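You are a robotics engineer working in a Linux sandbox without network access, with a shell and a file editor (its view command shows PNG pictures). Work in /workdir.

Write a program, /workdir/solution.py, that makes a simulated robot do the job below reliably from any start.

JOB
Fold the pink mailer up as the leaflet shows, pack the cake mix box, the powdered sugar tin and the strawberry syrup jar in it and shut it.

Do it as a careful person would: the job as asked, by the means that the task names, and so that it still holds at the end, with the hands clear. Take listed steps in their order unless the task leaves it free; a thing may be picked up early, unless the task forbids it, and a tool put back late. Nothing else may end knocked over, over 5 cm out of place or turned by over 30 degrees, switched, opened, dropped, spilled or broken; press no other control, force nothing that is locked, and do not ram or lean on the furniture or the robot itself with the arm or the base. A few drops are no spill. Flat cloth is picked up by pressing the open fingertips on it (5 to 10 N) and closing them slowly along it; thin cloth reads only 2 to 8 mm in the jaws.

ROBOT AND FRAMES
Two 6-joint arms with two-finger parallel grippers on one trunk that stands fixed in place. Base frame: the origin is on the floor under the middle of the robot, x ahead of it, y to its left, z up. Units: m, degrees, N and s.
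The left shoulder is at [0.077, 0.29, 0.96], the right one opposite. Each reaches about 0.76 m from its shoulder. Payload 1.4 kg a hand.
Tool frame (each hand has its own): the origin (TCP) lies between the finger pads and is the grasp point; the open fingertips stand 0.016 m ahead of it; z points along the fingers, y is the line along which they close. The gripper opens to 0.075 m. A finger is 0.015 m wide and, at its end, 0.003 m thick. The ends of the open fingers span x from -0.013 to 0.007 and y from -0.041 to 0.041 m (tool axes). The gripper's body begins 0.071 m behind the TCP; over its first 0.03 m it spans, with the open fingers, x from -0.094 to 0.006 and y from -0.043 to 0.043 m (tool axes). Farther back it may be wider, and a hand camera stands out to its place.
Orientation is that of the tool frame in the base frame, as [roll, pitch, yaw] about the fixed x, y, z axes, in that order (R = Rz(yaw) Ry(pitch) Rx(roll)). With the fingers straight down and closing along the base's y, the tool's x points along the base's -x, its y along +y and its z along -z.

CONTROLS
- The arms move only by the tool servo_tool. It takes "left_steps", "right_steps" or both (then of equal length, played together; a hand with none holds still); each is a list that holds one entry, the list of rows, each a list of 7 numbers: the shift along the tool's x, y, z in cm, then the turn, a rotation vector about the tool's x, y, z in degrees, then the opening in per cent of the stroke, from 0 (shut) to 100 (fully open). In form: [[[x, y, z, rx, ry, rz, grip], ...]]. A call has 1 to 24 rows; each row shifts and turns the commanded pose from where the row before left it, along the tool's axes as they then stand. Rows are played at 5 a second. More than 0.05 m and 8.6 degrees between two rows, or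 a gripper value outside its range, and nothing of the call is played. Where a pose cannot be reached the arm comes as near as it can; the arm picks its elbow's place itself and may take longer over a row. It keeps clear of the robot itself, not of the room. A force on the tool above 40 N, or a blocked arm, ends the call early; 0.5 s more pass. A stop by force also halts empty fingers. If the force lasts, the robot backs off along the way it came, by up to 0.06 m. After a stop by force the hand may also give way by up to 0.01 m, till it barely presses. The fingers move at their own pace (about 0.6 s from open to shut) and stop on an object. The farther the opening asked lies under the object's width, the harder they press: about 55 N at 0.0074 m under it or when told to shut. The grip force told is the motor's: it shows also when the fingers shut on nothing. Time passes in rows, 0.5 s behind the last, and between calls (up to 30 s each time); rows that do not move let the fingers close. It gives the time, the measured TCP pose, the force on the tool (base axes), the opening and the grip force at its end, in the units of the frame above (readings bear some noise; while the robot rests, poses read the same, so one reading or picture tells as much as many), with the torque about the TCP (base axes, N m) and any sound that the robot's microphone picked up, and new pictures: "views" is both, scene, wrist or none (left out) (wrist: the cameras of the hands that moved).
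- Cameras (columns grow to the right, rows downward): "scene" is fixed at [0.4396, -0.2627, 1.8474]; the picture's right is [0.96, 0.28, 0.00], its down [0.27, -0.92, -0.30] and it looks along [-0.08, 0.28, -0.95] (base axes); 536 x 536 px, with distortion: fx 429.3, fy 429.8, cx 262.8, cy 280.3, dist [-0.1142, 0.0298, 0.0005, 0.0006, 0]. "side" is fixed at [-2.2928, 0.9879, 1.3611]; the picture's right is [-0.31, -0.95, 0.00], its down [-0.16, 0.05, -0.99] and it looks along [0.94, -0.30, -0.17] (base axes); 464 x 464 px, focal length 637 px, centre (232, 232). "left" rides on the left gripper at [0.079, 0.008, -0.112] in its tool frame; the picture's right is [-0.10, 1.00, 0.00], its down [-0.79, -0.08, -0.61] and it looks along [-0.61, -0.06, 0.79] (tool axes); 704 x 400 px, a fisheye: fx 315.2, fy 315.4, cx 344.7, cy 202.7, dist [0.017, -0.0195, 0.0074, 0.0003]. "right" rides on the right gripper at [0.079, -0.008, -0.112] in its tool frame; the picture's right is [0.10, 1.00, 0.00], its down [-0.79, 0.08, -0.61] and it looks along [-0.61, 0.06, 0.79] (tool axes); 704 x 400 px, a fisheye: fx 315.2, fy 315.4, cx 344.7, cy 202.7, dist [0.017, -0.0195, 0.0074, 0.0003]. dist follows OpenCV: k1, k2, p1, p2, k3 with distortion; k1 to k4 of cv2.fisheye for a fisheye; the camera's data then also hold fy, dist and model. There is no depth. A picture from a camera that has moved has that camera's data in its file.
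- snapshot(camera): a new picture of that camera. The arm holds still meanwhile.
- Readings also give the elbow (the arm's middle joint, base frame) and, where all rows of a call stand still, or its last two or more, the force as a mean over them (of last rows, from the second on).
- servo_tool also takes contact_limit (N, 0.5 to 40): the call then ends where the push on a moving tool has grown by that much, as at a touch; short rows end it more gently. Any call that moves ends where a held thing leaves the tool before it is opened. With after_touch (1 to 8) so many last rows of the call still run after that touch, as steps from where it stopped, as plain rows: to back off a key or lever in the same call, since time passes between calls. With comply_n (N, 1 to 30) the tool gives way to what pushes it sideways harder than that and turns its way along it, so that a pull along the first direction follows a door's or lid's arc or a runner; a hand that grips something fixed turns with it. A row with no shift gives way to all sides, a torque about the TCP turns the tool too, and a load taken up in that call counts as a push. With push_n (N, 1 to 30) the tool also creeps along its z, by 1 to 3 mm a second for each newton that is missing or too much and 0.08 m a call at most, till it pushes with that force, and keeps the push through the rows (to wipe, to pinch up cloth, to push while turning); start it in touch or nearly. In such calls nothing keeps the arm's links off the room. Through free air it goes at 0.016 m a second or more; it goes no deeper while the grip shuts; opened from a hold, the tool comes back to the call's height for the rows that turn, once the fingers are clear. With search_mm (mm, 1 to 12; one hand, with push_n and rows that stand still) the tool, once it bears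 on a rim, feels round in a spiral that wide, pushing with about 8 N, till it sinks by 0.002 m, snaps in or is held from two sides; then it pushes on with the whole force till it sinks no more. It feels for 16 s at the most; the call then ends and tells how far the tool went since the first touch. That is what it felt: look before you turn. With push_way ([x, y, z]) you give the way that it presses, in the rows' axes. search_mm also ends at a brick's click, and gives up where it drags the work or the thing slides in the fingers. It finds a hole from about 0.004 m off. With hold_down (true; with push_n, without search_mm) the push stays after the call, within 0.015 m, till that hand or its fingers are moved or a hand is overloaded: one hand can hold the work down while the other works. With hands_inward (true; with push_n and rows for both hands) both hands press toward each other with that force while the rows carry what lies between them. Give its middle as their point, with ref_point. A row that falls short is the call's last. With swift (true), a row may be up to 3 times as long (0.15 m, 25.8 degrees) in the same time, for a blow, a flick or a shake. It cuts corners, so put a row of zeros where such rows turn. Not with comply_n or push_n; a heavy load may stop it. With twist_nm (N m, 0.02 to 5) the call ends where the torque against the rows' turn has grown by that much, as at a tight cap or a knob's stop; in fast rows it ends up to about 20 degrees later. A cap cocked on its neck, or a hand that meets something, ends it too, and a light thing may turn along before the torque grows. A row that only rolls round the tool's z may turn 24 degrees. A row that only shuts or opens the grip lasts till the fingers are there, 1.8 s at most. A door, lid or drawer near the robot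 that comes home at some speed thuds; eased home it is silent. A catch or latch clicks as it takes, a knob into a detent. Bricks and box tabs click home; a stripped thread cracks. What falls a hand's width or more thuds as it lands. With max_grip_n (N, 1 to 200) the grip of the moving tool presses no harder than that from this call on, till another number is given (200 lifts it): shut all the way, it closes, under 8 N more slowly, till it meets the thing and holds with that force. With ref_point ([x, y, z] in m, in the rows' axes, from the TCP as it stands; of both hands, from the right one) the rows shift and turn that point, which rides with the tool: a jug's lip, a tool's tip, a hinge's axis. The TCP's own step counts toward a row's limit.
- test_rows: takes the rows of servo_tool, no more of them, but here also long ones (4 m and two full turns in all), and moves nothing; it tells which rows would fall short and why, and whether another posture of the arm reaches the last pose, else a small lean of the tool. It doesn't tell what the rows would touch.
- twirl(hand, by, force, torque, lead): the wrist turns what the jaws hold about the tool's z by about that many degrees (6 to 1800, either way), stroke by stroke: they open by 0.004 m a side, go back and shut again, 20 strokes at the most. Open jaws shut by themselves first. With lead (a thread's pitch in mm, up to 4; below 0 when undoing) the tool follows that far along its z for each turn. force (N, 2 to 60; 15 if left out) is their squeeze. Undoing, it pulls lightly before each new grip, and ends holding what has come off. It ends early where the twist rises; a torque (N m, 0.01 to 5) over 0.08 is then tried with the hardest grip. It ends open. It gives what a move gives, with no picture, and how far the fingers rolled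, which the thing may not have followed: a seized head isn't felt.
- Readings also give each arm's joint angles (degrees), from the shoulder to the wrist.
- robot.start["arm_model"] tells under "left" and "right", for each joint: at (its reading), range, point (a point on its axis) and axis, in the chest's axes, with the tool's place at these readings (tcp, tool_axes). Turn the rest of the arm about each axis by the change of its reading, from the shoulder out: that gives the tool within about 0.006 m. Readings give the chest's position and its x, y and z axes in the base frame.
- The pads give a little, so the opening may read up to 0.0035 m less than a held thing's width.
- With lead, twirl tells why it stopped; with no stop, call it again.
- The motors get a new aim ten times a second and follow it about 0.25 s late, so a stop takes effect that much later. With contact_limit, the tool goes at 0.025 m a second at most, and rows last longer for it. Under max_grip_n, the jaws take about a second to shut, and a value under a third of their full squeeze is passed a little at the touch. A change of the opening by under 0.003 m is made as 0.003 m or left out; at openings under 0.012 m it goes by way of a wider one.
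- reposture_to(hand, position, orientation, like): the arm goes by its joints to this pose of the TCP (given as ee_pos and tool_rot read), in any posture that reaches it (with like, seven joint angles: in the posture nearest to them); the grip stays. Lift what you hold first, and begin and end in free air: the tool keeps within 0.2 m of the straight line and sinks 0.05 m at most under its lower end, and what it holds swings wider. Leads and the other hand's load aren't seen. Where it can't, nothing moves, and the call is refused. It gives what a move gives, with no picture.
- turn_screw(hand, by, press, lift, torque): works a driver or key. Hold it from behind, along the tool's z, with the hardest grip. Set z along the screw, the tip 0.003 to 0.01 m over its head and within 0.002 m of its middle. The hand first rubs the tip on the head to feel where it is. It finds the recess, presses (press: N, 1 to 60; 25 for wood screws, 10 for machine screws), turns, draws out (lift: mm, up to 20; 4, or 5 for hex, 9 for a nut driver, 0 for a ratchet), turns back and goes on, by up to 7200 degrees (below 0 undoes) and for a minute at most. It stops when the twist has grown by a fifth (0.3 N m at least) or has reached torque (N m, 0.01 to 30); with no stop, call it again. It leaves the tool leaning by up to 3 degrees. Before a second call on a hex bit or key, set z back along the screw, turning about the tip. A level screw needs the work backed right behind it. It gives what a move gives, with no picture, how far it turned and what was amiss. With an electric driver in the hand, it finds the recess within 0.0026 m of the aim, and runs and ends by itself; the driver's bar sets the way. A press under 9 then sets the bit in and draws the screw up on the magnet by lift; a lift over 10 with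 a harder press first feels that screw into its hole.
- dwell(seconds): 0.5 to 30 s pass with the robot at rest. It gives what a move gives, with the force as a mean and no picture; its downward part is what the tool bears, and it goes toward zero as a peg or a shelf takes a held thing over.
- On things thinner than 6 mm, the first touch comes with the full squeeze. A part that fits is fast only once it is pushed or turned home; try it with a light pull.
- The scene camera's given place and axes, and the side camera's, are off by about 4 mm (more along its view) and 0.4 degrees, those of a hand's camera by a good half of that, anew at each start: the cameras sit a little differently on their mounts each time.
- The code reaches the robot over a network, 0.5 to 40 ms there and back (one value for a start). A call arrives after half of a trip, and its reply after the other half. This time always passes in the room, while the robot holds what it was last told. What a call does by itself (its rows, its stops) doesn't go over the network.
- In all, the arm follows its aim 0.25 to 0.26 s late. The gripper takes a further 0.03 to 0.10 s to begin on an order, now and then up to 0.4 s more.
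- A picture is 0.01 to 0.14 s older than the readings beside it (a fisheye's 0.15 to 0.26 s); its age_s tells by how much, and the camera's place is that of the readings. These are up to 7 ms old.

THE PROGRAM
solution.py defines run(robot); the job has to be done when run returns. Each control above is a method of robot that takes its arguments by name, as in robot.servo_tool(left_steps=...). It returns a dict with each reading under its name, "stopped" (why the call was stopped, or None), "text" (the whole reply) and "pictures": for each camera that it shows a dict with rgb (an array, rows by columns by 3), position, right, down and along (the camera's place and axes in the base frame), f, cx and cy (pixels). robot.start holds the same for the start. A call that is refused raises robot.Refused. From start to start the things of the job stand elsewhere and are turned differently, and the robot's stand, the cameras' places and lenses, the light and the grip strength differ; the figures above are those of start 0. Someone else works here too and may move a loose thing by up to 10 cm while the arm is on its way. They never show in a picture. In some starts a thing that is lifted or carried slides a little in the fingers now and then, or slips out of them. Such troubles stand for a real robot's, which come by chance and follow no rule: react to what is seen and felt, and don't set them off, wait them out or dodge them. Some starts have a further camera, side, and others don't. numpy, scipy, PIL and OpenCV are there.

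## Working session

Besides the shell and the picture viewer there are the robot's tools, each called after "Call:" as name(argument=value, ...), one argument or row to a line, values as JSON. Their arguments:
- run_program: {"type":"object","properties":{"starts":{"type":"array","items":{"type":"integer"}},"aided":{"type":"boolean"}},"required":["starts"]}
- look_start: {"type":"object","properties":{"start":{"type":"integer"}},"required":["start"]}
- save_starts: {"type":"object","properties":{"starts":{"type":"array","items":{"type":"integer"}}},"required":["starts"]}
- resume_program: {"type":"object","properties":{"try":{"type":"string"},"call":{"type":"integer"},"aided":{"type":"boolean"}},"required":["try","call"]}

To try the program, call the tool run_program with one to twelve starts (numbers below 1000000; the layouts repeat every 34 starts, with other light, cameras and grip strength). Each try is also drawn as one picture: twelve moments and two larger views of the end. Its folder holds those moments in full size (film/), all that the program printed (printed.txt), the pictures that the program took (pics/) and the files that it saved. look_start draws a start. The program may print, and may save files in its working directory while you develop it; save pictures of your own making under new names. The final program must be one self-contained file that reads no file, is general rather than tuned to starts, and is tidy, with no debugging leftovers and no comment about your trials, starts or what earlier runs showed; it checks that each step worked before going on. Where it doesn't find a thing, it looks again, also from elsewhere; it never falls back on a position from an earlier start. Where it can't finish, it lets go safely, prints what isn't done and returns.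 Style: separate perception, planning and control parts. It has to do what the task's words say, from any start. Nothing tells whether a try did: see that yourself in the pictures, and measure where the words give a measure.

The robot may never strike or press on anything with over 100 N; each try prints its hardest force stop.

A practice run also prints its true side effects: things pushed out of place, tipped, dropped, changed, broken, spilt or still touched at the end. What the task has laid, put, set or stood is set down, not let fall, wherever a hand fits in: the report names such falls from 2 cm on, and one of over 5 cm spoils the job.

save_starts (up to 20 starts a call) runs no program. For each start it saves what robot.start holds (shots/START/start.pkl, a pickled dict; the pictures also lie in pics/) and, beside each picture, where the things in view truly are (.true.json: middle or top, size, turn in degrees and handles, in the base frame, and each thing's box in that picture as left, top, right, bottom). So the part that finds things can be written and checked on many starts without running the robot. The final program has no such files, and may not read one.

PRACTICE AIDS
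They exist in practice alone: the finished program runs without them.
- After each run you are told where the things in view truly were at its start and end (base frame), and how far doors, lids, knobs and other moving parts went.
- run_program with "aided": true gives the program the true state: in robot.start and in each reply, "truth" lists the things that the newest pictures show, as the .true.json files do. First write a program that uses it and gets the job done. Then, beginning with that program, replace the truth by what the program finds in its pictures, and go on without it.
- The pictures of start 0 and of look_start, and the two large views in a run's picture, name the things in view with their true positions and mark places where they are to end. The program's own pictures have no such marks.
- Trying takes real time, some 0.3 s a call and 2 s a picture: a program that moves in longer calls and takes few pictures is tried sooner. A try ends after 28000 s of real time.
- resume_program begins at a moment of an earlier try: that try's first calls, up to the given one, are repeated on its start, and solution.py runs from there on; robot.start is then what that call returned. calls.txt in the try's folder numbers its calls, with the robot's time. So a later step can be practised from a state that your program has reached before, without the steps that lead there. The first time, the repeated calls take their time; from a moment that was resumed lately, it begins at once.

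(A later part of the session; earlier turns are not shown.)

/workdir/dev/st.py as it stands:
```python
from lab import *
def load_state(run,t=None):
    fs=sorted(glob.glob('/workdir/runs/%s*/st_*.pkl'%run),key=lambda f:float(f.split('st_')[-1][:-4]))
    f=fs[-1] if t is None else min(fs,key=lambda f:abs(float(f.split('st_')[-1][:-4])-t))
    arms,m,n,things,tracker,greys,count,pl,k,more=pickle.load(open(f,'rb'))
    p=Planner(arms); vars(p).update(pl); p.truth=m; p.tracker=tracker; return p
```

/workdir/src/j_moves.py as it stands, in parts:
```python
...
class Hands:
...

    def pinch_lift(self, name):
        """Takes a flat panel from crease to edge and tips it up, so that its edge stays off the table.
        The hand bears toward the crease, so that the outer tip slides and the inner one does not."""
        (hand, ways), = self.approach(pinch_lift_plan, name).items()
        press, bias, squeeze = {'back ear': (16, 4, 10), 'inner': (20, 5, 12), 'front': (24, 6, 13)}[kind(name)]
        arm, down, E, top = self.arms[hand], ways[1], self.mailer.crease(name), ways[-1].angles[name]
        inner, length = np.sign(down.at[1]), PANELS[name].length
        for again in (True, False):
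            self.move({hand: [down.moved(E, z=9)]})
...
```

View /tmp/m.png

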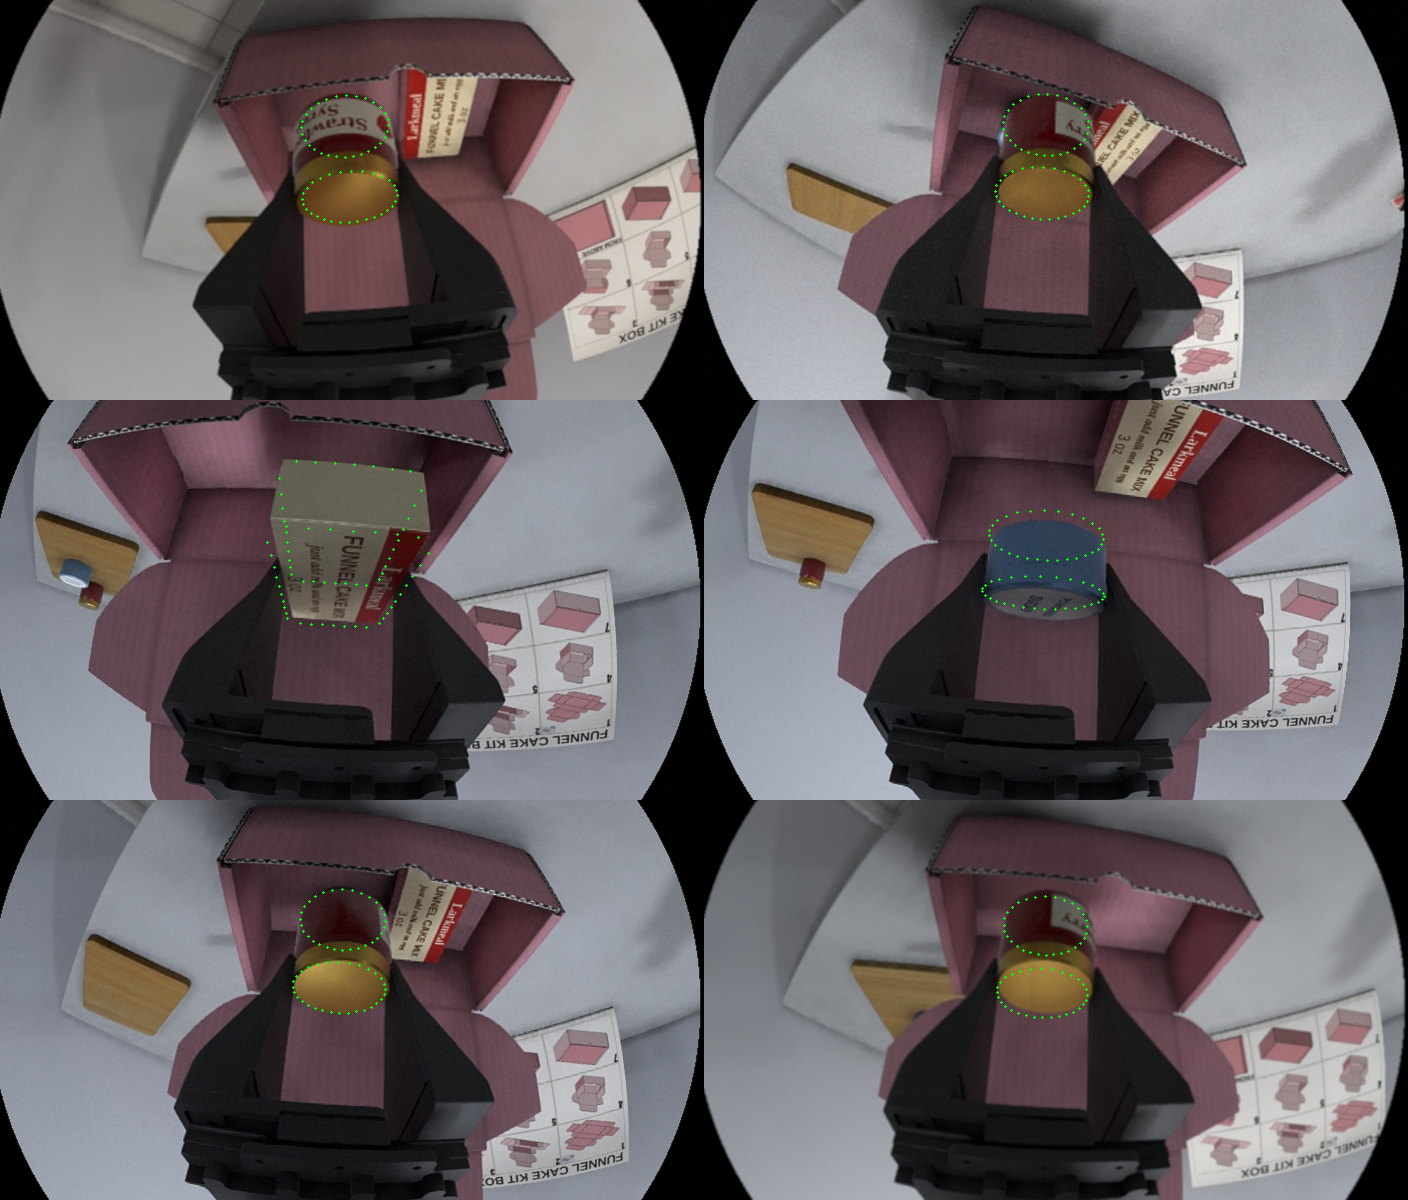

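```bash
cd /workdir; echo "#### 227"; awk '/^== 12 /{f=1} /^== 14 /{f=0} f' runs/088_start227/log.txt | cut -c1-140 | head -48; echo "#### 210";  awk '/^== 13 /{f=1} /^== 14 /{f=0} f' runs/088_start210/log.txt | cut -c1-140 | head -48; echo "#### 213";  awk '/^== 13 /{f=1} /^== 14 /{f=0} f' runs/088_start213/log.txt | cut -c1-140 | head -14
```

```text
#### 227
== 12 pack[] t=786 call 879 cpu 90
   find tin 095r 0.76 (696,-249,-32,12) d(-18,-10)
 -883  packR tin 1.00 (346,309,23) cam-94 lean(-2,-38) || (32,35,14) cam-90 lean(0,-38)
   find tin 096r 0.70 (702,-252,-32,5) d(-12,-13)
     taken  R e(9,5,34) F(-2,-2,0) w0 | 
805 s: transfer broke off: the jaws missed the tin
   find tin 097r 0.81 (702,-250,-32,5) d(-12,-12)
   find tin 097r 0.75 (695,-251,-32,12) d(-19,-13)
 -907  packR tin 0.96 (349,308,23) cam-94 lean(-2,-38) || (32,35,14) cam-90 lean(0,-38)
   find tin 098r 0.71 (705,-250,-32,4) d(-9,-12)
     taken  R e(-8,-7,-8) F(2,2,0) w53 | 
!! 826.5 row 3 (right hand): the held thing left the tool
826 s: transfer broke off: stopped in row 3 (right hand): the held thing left the tool; the commanded pose is now the measured one
   find tin 099r 0.73 (687,-258,-32,12) d(-20,-13)
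 -939  packR tin 0.98 (352,300,23) cam-73 lean(11,-36) || (32,35,14) cam-90 lean(0,-38)
   find tin 100r 0.69 (697,-258,-32,4) d(-10,-13)
     taken  R e(0,-1,0) F(3,1,0) w54 | 
   101  fl+5 | 
     put  R e(-12,18,16) F(2,-3,10) w54 | M(403,104,-87)
   find tin 102l 0.42 (435,73,-50,3) d(-2,-9)
 -990873 s: transfer broke off: the hands do not reach the tin
   find tin 103l 0.42 (432,74,-50,3) d(-5,-8)
 -993875 s: transfer broke off: the hands do not reach the tin
   find tin 104l 0.42 (435,74,-50,3) d(-2,-8)
 -996877 s: transfer broke off: the hands do not reach the tin
   find tin 105l 0.42 (435,74,-50,3) d(-2,-8)
   find tin 106l 0.43 (432,77,-50,3) d(-5,-5)
 -1002880 s: transfer broke off: the hands do not reach the tin
   find tin 107l 0.42 (438,74,-50,3) d(1,-8)
 -1005883 s: transfer broke off: the hands do not reach the tin
   find tin 108l 0.42 (438,74,-50,3) d(1,-8)
   find tin 109l 0.42 (434,78,-50,3) d(-3,-4)
 -1011886 s: transfer broke off: the hands do not reach the tin
   find tin 110l 0.42 (440,74,-50,3) d(3,-8)
 -1014889 s: transfer broke off: the hands do not reach the tin
   find tin 111l 0.42 (435,76,-50,3) d(-2,-6)
Stopped: the tin could not be packed. Not done: packing the goods, folding a wing, shutting the lid, putting the board back
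END t=894 M(404,104,-87.4) l.ou=90 l.ri=94 fr=89 ba=89 l.baea=90 l.frea=90 l.in=86 r.ou=90 r.baea=90 r.frea=90 r.ri=79 r.in=100
#### 210
== 13 pack[] t=709 call 759 cpu 111
   find cake 095r 0.81 (648,-17,57,12) d(-6,6)
 -765  nudgeR cake 0.25 (177,274,25) cam-160 lean(16,-37) || (135,297,25) cam-160 lean(16,-37)
   find cake 096r 0.64 (649,-16,54,5) d(-5,7)
   find cake 097r 0.79 (665,13,75,5) d(0,8)
   find cake 097r 0.82 (659,9,74,12) d(-6,4)
 -785  nudgeR cake 0.40 (146,303,25) cam-158 lean(21,-45) || (99,312,25) cam-158 lean(21,-45)
   find cake 098r 0.78 (661,14,74,8) d(-4,9)
   find cake 099r 0.61 (654,30,-84,8) d(-21,-12)
   find cake 099r 0.60 (667,45,-90,0) d(-8,3)
 -803760 s: transfer broke off: the hands do not reach the cake
   find cake 100r 0.67 (665,50,85,0) d(-10,8)
 -806763 s: transfer broke off: the hands do not reach the cake
   find cake 101r 0.66 (671,56,89,0) d(-4,14)
 -809765 s: transfer broke off: the hands do not reach the cake
   find cake 102l 0.93 (679,46,102,0) d(4,4)
 -814775 s: transfer broke off: the hands do not reach the cake
   find cake 103l 0.86 (680,44,101,0) d(5,2)
 -817778 s: transfer broke off: the hands do not reach the cake
   find cake 104l 0.88 (674,39,113,0) d(-1,-3)
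 -820780 s: transfer broke off: the hands do not reach the cake
   find cake 105r 0.67 (673,56,89,0) d(-2,14)
 -823786 s: transfer broke off: the hands do not reach the cake
   find cake 106l 0.93 (675,44,106,0) d(0,2)
 -826792 s: transfer broke off: the hands do not reach the cake
   find cake 107r 0.70 (678,60,91,0) d(3,18)
Stopped: the cake could not be packed. Not done: packing the goods, folding a wing, shutting the lid, putting the board back
END t=802 M(383,86,-88.7) ba=89 r.baea=90 r.ou=90 fr=89 l.baea=90 r.ri=80 l.ou=90 r.frea=90 l.ri=93 l.frea=90 r.in=99 l.in=87
#### 213
== 13 pack[] t=730 call 779 cpu 108
   find jar 091r 0.86 (637,-7,58,12) d(-7,2)
 -785  fetchR jar 0.87 (62,265,38) cam-61 lean(20,-37) || (197,191,38) cam-71 lean(13,-40)
   find jar 092r 0.91 (646,-3,58,7) d(2,6)
     taken  R e(0,-1,-4) F(-1,2,2) w44 | 
   093  093r:78/103 c(70,231,-17) d(66,231,-17) | 
     put  R e(-2,2,-4) F(0,-1,0) w44 | 
   find jar 094r 0.91 (552,-145,48,12) d(-9,-1)
 -832  fetchR jar 0.98 (384,231,38) cam56 lean(0,0) || (275,-25,26) cam-102 lean(0,0)
   find jar 095r 0.86 (558,-140,48,7) d(-3,4)
     taken  R e(0,1,-2) F(-2,0,3) w44 | 
!! 790.7 row 21 (right hand): the held thing left the tool
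791 s: transfer broke off: stopped in row 21 (right hand): the held thing left the tool; the commanded pose is now the measured one
   find jar 096l 0.10 (362,7,-84,0) d(-37,35)
```

```bash
cd /workdir; grep -n '!!\|!?\|REALIGN' runs/088_start227/log.txt | cut -c1-170; awk '/^== 11 /{f=1} /^== 12 /{f=0} f' runs/088_start227/log.txt | cut -c1-140 | tail -32; grep -c REALIGN runs/088_*/log.txt | tr '\n' ' '
```

```text
9:!? 27.8 r (row 14: the arm would meet the other arm; short by 0.005 m and 4.0 degrees; another 
10:!? 27.8 r (row 14: the arm would meet the other arm; short by 0.004 m and 3.0 degrees; another 
11:!? 27.8 r (row 15: the arm would meet the other arm; short by 0.005 m and 3.0 degrees; another 
40:!! 143.9 row 9 (left hand): the held thing left the tool
73:!! 328.5 row 9 (left hand): the held thing left the tool
76:REALIGN right False (np.float64(27.7755630005899), np.float64(4.1328220477379105))
117:!! 485.5 row 8 (right hand): the held thing left the tool
122:!! 503.1 row 7 (right hand): the held thing left the tool
125: -532REALIGN left False (np.float64(14.712542017947865), np.float64(8.288002504777339))
133:!! 542.9 row 5 (left hand): the force on the tool passed its limit at 40 N (the readings are from after the stop)
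135:REALIGN left True (np.float64(5.1288876950200635), np.float64(2.234469619183399))
154:!! 596.1 row 7 (left hand): the held thing left the tool
169:!! 638.5 row 3 (right hand): the held thing left the tool
209:!! 826.5 row 3 (right hand): the held thing left the tool
 -670  fetchR cake 0.87 (280,243,23) cam-30 lean(36,-21) || (146,173,11) cam-6 lean(42,-4)
   find cake 081r 0.89 (635,-193,151,4) d(-9,-13)
     taken  R e(0,-2,1) F(-3,-2,-1) w52 | ba=89
!! 638.5 row 3 (right hand): the held thing left the tool
638 s: transfer broke off: stopped in row 3 (right hand): the held thing left the tool; the commanded pose is now the measured one
   find cake 082r 0.84 (630,-193,151,12) d(-14,-13)
 -698  fetchR cake 0.60 (281,243,23) cam-30 lean(36,-21) || (146,173,11) cam-6 lean(42,-4)
   find cake 083r 0.89 (636,-193,152,4) d(-8,-13)
     taken  R e(1,2,2) F(-1,0,0) w52 | 
   084  d(1,-14,-1) | 
     put  R e(-4,4,3) F(0,0,0) w52 | 
   find cake 085r 0.87 (555,-60,175,0) d(-10,-15)
 -743  fetchR cake 0.31 (140,163,11) cam-24 lean(42,-6) || (164,192,11) cam-56 lean(33,-27)
   find cake 086r 0.89 (560,-59,175,-5) d(-5,-14)
     taken  R e(-1,0,0) F(1,-1,0) w57 | 
   087  d(-4,-12,-1) fr+3 fl+5 r.wi+3 | 
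     put  R e(1,8,5) F(0,-2,0) w57 | 
   find cake 088r 0.86 (585,-82,143,0) d(-11,-15)
 -794  packR cake 0.67 (170,200,11) cam-39 lean(20,-16) || (-32,9,14) cam-90 lean(0,-26)
   find cake 089r 0.89 (591,-79,143,-6) d(-5,-12)
     taken  R e(4,-18,15) F(3,3,14) w0 | 
739 s: transfer broke off: the jaws missed the cake
   find cake 090r 0.86 (572,-83,132,-6) d(-5,-8)
   find cake 090r 0.85 (567,-86,132,0) d(-10,-11)
 -826  packR cake 0.93 (174,182,11) cam-50 lean(17,-20) || (-32,9,14) cam-90 lean(0,-26)
   find cake 091r 0.89 (572,-85,131,-6) d(-5,-10)
     taken  R e(-1,-2,5) F(0,0,0) w52 | 
   092  d(-1,-5,-1) fl+5 | 
     put  R e(-1,-2,0) F(1,-1,2) w52 | 
   093  fl+5 | 
   find cake 094r 1.45 (385,119,92,3) d(-2,-8)
786 s: done with packing the goods, transfer, transfer, transfer, transfer, transfer
runs/088_start189/log.txt:0 runs/088_start191/log.txt:0 runs/088_start192/log.txt:1 runs/088_start197/log.txt:3 runs/088_start210/log.txt:0 runs/088_start211/log.txt:1 runs/088_start213/log.txt:1 runs/088_start217/log.txt:1 runs/088_start218/log.txt:1 runs/088_start227/log.txt:3 runs/088_start228/log.txt:1 runs/088_start229/log.txt:1 
```

```bash
cd /workdir; for s in 217 192 191 228 213 210 229 197; do echo "## $s: $(grep  '!!\|REALIGN\|^== 8\|^== 3\|^== 16' runs/088_start$s/log.txt | sed -e 's/np.float64//g' -e 's/the held thing left the tool/LT/' -e 's/row [0-9]* //' -e 's/ hand//' -e 's/\([0-9]\)\.[0-9]*/\1/g' -e 's/ call.*//' | cut -c1-40 | tr '\n' ';')"; done
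```

```text
## 217: == 3 fold['front'] t=155;!! 338 (left): LT;REALIGN right False ((18), (2));== 8 raise_back[] t=426;
## 192: == 3 fold['front'] t=105;== 8 raise_back[] t=406;!! 440 (left): the force on the tool pas;REALIGN left True ((7), (2));
## 191: == 3 fold['front'] t=138;== 8 raise_back[] t=396;== 16 close[] t=792;
## 228: == 3 fold['front'] t=127;!! 150 (left): LT;REALIGN right False ((15), (1));== 8 raise_back[] t=384;!! 447 (right): LT;!! 525 (left): LT;== 16 close[] t=807;
## 213: !! 91 (left): LT;== 3 fold['front'] t=127;REALIGN right False ((17), (1));== 8 raise_back[] t=421;!! 485 (right): LT;!! 559 (left): LT;!! 790 (right): LT;
## 210: !! 123 (left): LT;== 3 fold['front'] t=155;== 8 raise_back[] t=471;!! 535 (right): LT;!! 609 (left): LT;
## 229: !! 149 (left): LT;!! 179 (left): LT;== 3 fold['front'] t=185;REALIGN right False ((17), (1));== 8 raise_back[] t=494;!! 559 (right): LT;!! 643 (left): LT;== 16 close[] t=933;
## 197: !! 68 (left): LT;REALIGN right False ((15), (2));== 3 fold['front'] t=104;!! 270 (left): the force on the tool pas;REALIGN left True ((4), (1));!! 301 (left): the force on the tool pas;REALIGN left True ((5), (1));
```

```bash
cd /workdir; cat /tmp/r5.py; cat tools/ed.py; grep -h "nudge[LR]" -A3 runs/08[468]_*/log.txt | grep -v "^--" | cut -c1-110 | head -40; nproc
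```

```text
import os; os.environ['OMP_NUM_THREADS']=os.environ['OPENBLAS_NUM_THREADS']='1'
import sys; sys.path[:0]=['/workdir/dev','/workdir/tools']
from st import *
for run in sys.argv[1:]:
    for f in sorted(glob.glob('/workdir/runs/%s/st_*.pkl'%run),key=lambda f:float(f.split('st_')[-1][:-4])):
        arms,m,n,things,tracker,greys,count,pl,k,more=pickle.load(open(f,'rb'))
        if k==11: break
    p=Planner(arms); vars(p).update(pl); t=time.time(); print(run[-3:],vec(place_of(p.mailer.pose)),end='')
    for g in sorted([p.block(x.name) for x in GOODS],key=lambda g:min(np.linalg.norm(g.pose[:3,3]-MOUNT[h]) for h in HANDS)):
        print(' |'+g.name[0],end='')
        for _ in range(5):
            mv,a=packing_move(p,g)
            if mv=='shift':
                print(' SHOVE%s%.1f'%(vec(a[:2]),shove_plan(p,a).value),end='')
                for b in riders(p): b.pose=shift(*a)@b.pose
                continue
            if not a.options: print(' NONE',end=''); break
            op=a.options[0]; print(' %s%s%.1f'%(op.make.__name__[0].upper(),op.hand[0],a.value),end='')
            if op.make is pack_ways: break
            if mv=='turn': f,e=np.sign(op.args[0]); g.pose=g.pose@about(rz(f*e*27),(0,-e*25,0))
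            else: g.pose=op.args[3]
        g.packed=shift(*PLACES[g.name][0],3); g.pose=p.mailer.pose@g.packed
    print(' %.0fs'%(time.time()-t),flush=True)
def edit(p,*pairs):
    p='/workdir/'+p; s=open(p).read()
    for a,b in pairs:
        assert s.count(a)>=1,(p,a); s=s.replace(a,b)
    open(p,'w').write(s)
def sub(p,a,b,new):
    p='/workdir/'+p; s=open(p).read(); i=s.index(a); j=s.index(b,i) if b else len(s); open(p,'w').write(s[:i]+new+s[j:])
 -948  nudgeR cake 0.26 (92,321,25) cam-163 lean(17,-47) || (46,336,25) cam-163 lean(17,-47)
   find cake 129r 0.69 (695,-78,66) d(4,6)
   find cake 130r 0.76 (701,-52,85) d(3,6)
 -968  shoveR board 0.79 (105,259,15) cam-126 lean(31,-26) || (2,240,60) cam-126 lean(31,-26)
 -809  nudgeR cake 0.64 (245,264,25) cam10 lean(6,-50) || (271,305,25) cam10 lean(6,-50)
   find cake 092r 0.71 (723,-96,-16) d(2,30)
   find cake 093r 0.77 (742,-111,-36) d(-4,28)
 -821  shoveR board 0.91 (294,146,13) cam-78 lean(4,-22) || (324,94,58) cam-78 lean(4,-22)
 -779  nudgeR cake 0.65 (192,273,25) cam26 lean(15,-37) || (151,299,25) cam26 lean(15,-37)
   find cake 095r 0.19 (648,-23,53,12) d(-6,1)
A move broke off: the cake is no longer in its place
   find cake 096r 0.81 (647,-25,53,12) d(-7,-1)
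 -785  nudgeR cake 0.65 (193,272,25) cam26 lean(15,-37) || (153,298,25) cam26 lean(15,-37)
   find cake 097r 0.21 (647,-25,53,12) d(-7,-1)
A move broke off: the cake is no longer in its place
   find cake 098r 0.80 (646,-25,53,12) d(-8,-1)
 -791  nudgeR cake 0.65 (193,271,25) cam26 lean(15,-37) || (153,297,25) cam26 lean(15,-37)
   find cake 099r 0.19 (646,-25,53,12) d(-8,-1)
A move broke off: the cake is no longer in its place
   find cake 100r 0.81 (647,-25,53,12) d(-7,-1)
 -797  nudgeR cake 0.65 (193,271,25) cam26 lean(15,-37) || (153,298,25) cam26 lean(15,-37)
   find cake 101r 0.20 (647,-25,53,12) d(-7,-1)
A move broke off: the cake is no longer in its place
   find cake 102r 0.80 (647,-26,54,12) d(-7,-2)
 -803  nudgeR cake 0.65 (195,272,25) cam26 lean(15,-37) || (154,298,25) cam26 lean(15,-37)
   find cake 103r 0.19 (647,-26,54,12) d(-7,-2)
A move broke off: the cake is no longer in its place
   find cake 104r 0.80 (647,-26,54,12) d(-7,-2)
 -809  nudgeR cake 0.65 (195,273,25) cam26 lean(15,-37) || (154,299,25) cam26 lean(15,-37)
   find cake 105r 0.19 (647,-26,54,12) d(-7,-2)
A move broke off: the cake is no longer in its place
   find cake 106r 0.81 (647,-25,53,12) d(-7,-1)
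 -815  nudgeR cake 0.65 (193,272,25) cam26 lean(15,-37) || (152,298,25) cam26 lean(15,-37)
   find cake 107r 0.19 (647,-25,53,12) d(-7,-1)
A move broke off: the cake is no longer in its place
   find cake 108r 0.80 (649,-23,53,12) d(-5,1)
 -821  nudgeR cake 0.65 (192,273,25) cam26 lean(15,-37) || (151,299,25) cam26 lean(15,-37)
   find cake 109r 0.18 (649,-23,53,12) d(-5,1)
A move broke off: the cake is no longer in its place
   find cake 110r 0.79 (648,-24,53,12) d(-6,0)
2
```

```bash
cd /workdir; awk '/^== 3 /{f=1} /^== 4 /{f=0} f' runs/088_start197/log.txt | cut -c1-150 | head -52; for r in runs/08[68]_*; do echo -n "${r: -3}:"; awk '/^== 3 /{f=1} /^== 4 /{f=0} f' $r/log.txt | grep -o 'pinch_lift[LR] [-0-9.]* ([^)]*) cam[-0-9]* lean([^)]*)\|top [0-9]*' | sed -e 's/pinch_lift//' -e 's/ (\([-0-9]*\),[^)]*)/ x\1/' | tr '\n' ' '; echo; done
```

```text
== 3 fold['front'] t=104 call 96 cpu 21
 -96  pinch_liftL 0.85 (30,-68,3) cam-0 lean(0,-2)
     shut  L e(3,-1,-5) F(-2,-5,23) w65 | 
     top 27  L e(-4,45,-6) F(0,-2,16) w40 | M(455,241,-120)
   027  c(15,-2,-1) | M(438,250,-121)
 -123  pinch_liftL 0.80 (30,-68,4) cam-0 lean(-8,-2)
     shut  L e(-1,-2,-6) F(1,-4,23) w65 | 
     top 16  L e(-2,8,-7) F(2,-5,19) w47 | 
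   030  | M(436,255,-122)
 -150  pinch_liftL 0.85 (30,-68,3) cam-0 lean(0,-2)
     shut  L e(2,-3,-5) F(1,-6,23) w64 | 
     shut  L e(0,0,-5) F(-1,-7,23) w61 | M(442,253,-121)
     top 27  L e(-4,43,-7) F(2,-2,17) w36 | M(471,239,-121)
   033  c(18,-7,-1) | M(454,249,-122)
 -193  pinch_liftL 0.73 (30,-68,4) cam-180 lean(8,-2)
     shut  L e(4,-4,-5) F(0,-4,22) w62 | 
     shut  L e(6,-2,-5) F(0,-5,25) w56 | M(462,243,-123)
     top 0  L e(6,-2,-5) F(0,-5,25) w56 | 
   036  c(11,-6,0) | 
 -238  pinch_liftL 0.79 (30,-68,5) cam-180 lean(15,-2)
     shut  L e(3,-2,-5) F(2,-4,23) w65 | 
!! 270.7 row 4 (left hand): the force on the tool passed its limit at 40 N (the readings are from after the stop)
271 s: pinch_lift broke off: stopped in row 4 (left hand): the force on the tool passed its limit at 40 N (the readings are from after the stop); the 
REALIGN left True (np.float64(4.358026438240584), np.float64(1.1334069461017022))
   039  c(26,-17,0) | M(490,224,-123)
 -265  pinch_liftL 0.62 (30,-68,5) cam-180 lean(15,-2)
     shut  L e(4,-3,-5) F(-1,-4,22) w66 | 
!! 301.4 row 3 (left hand): the force on the tool passed its limit at 40 N (the readings are from after the stop)
301 s: pinch_lift broke off: stopped in row 3 (left hand): the force on the tool passed its limit at 40 N (the readings are from after the stop); the 
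REALIGN left True (np.float64(5.9299520596518045), np.float64(1.6402506723305894))
   042  c(20,-11,1) | M(509,213,-123)
Stopped: the front does not stay folded. Not done: raising the front wall, folding a back ear in, folding a front ear in, raising the back wall, rolli
END t=315 M(509,213,-122.7) r.in=18 l.in=16
137:L 0.83 x-30 cam-0 lean(0,-2) top 40 
138:L 1.00 x30 cam180 lean(0,-2) top 50 
139:L 0.97 x30 cam-180 lean(8,-2) top 50 
140:L 0.97 x30 cam-180 lean(8,-2) top 50 
141:L 0.85 x30 cam180 lean(0,-2) top 40 
142:L 0.97 x30 cam-180 lean(8,-2) top 16 L 0.85 x60 cam-180 lean(8,-2) top 50 
143:L 0.98 x-30 cam180 lean(0,-2) top 50 
144:L 0.96 x60 cam180 lean(0,-2) top 50 
146:L 1.00 x30 cam180 lean(0,-2) top 50 
147:L 1.00 x30 cam180 lean(0,-2) top 50 
149:L 0.85 x30 cam180 lean(0,-2) top 40 
150:L 0.85 x30 cam180 lean(0,-2) top 40 
189:L 1.00 x30 cam180 lean(0,-2) top 50 
191:L 0.95 x-30 cam180 lean(-8,-2) top 50 
192:L 0.85 x30 cam-0 lean(0,-2) top 40 
197:L 0.85 x30 cam-0 lean(0,-2) top 27 L 0.80 x30 cam-0 lean(-8,-2) top 16 L 0.85 x30 cam-0 lean(0,-2) top 27 L 0.73 x30 cam-180 lean(8,-2) top 0 L 0.79 x30 cam-180 lean(15,-2) L 0.62 x30 cam-180 lean(15,-2) 
210:L 1.00 x30 cam180 lean(0,-2) top 50 
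211:L 0.98 x-30 cam180 lean(0,-2) top 50 
213:L 0.97 x30 cam-180 lean(8,-2) top 50 
217:L 0.80 x-30 cam-0 lean(-8,-2) top 40 
218:L 0.94 x30 cam180 lean(-15,-2) top 50 
227:L 0.95 x-30 cam180 lean(-8,-2) top 50 
228:L 0.81 x60 cam180 lean(0,-2) top 40 
229:L 0.98 x30 cam180 lean(0,-2) top 50 
```

```bash
cd /workdir; cat runs/087_start197/printed.txt | cut -c1-160 | head -12; grep -h "done with raising the front\|done with creasing\|done with folding a back" runs/087_*/printed.txt | cut -d, -f2- | sort | uniq -c; head -22 runs/088_start197/log.txt | tail -13 | cut -c1-140
```

```text
49 s: done with finding the things
76 s: done with creasing a side, pinch_lift
106 s: done with creasing a side, pinch_lift
235 s: done with raising the front wall, pinch_lift, scoop, scoop
314 s: done with folding a back ear in, carry, pinch_lift, scoop
361 s: done with folding a back ear in, pinch_lift, scoop
394 s: done with folding a front ear in, front_ear
426 s: done with folding a front ear in, front_ear
Stopped: stopped in row 19 (left hand): the force on the tool passed its limit at 53 N (the readings are from after the stop); the commanded pose is now the mea
      7  carry, pinch_lift, scoop
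      1  drag, drag, drag, drag, pinch_lift
      3  drag, drag, pinch_lift
      2  drag, pinch_lift, scoop
     18  pinch_lift
      1  pinch_lift, carry, scoop
      1  pinch_lift, drag, scoop, scoop, scoop
      1  pinch_lift, pinch_lift
      1  pinch_lift, pinch_lift, scoop
     23  pinch_lift, scoop
      1  pinch_lift, scoop, scoop
      1  shove, drag, drag, pinch_lift
   find leaflet 018r 0.60 (871,223,-97,0)
   find board 018r 0.63 (440,-232,119,0) d(7,-1)
   find cake 018r 0.88 (399,-159,123,12) d(7,-3)
   find tin 018r 0.74 (422,-246,119,12) d(-1,-4)
   find jar 018r 0.88 (488,-301,119,12) d(-1,0)
   find board 019l 0.60 (440,-237,119,0) d(7,-6)
   find cake 019l 0.86 (399,-162,123,12) d(7,-6)
   find tin 019l 0.78 (431,-250,119,12) d(8,-8)
   find jar 019l 0.93 (498,-307,119,12) d(9,-6)
48 s: done with finding the things
== 1 fold[('inner', 1)] t=48 call 36 cpu 18
 -36  pinch_liftL 1.00 (191,0,3) cam-90 lean(2,0)
     shut  L e(-1,3,-5) F(2,-5,21) w68 | 
```

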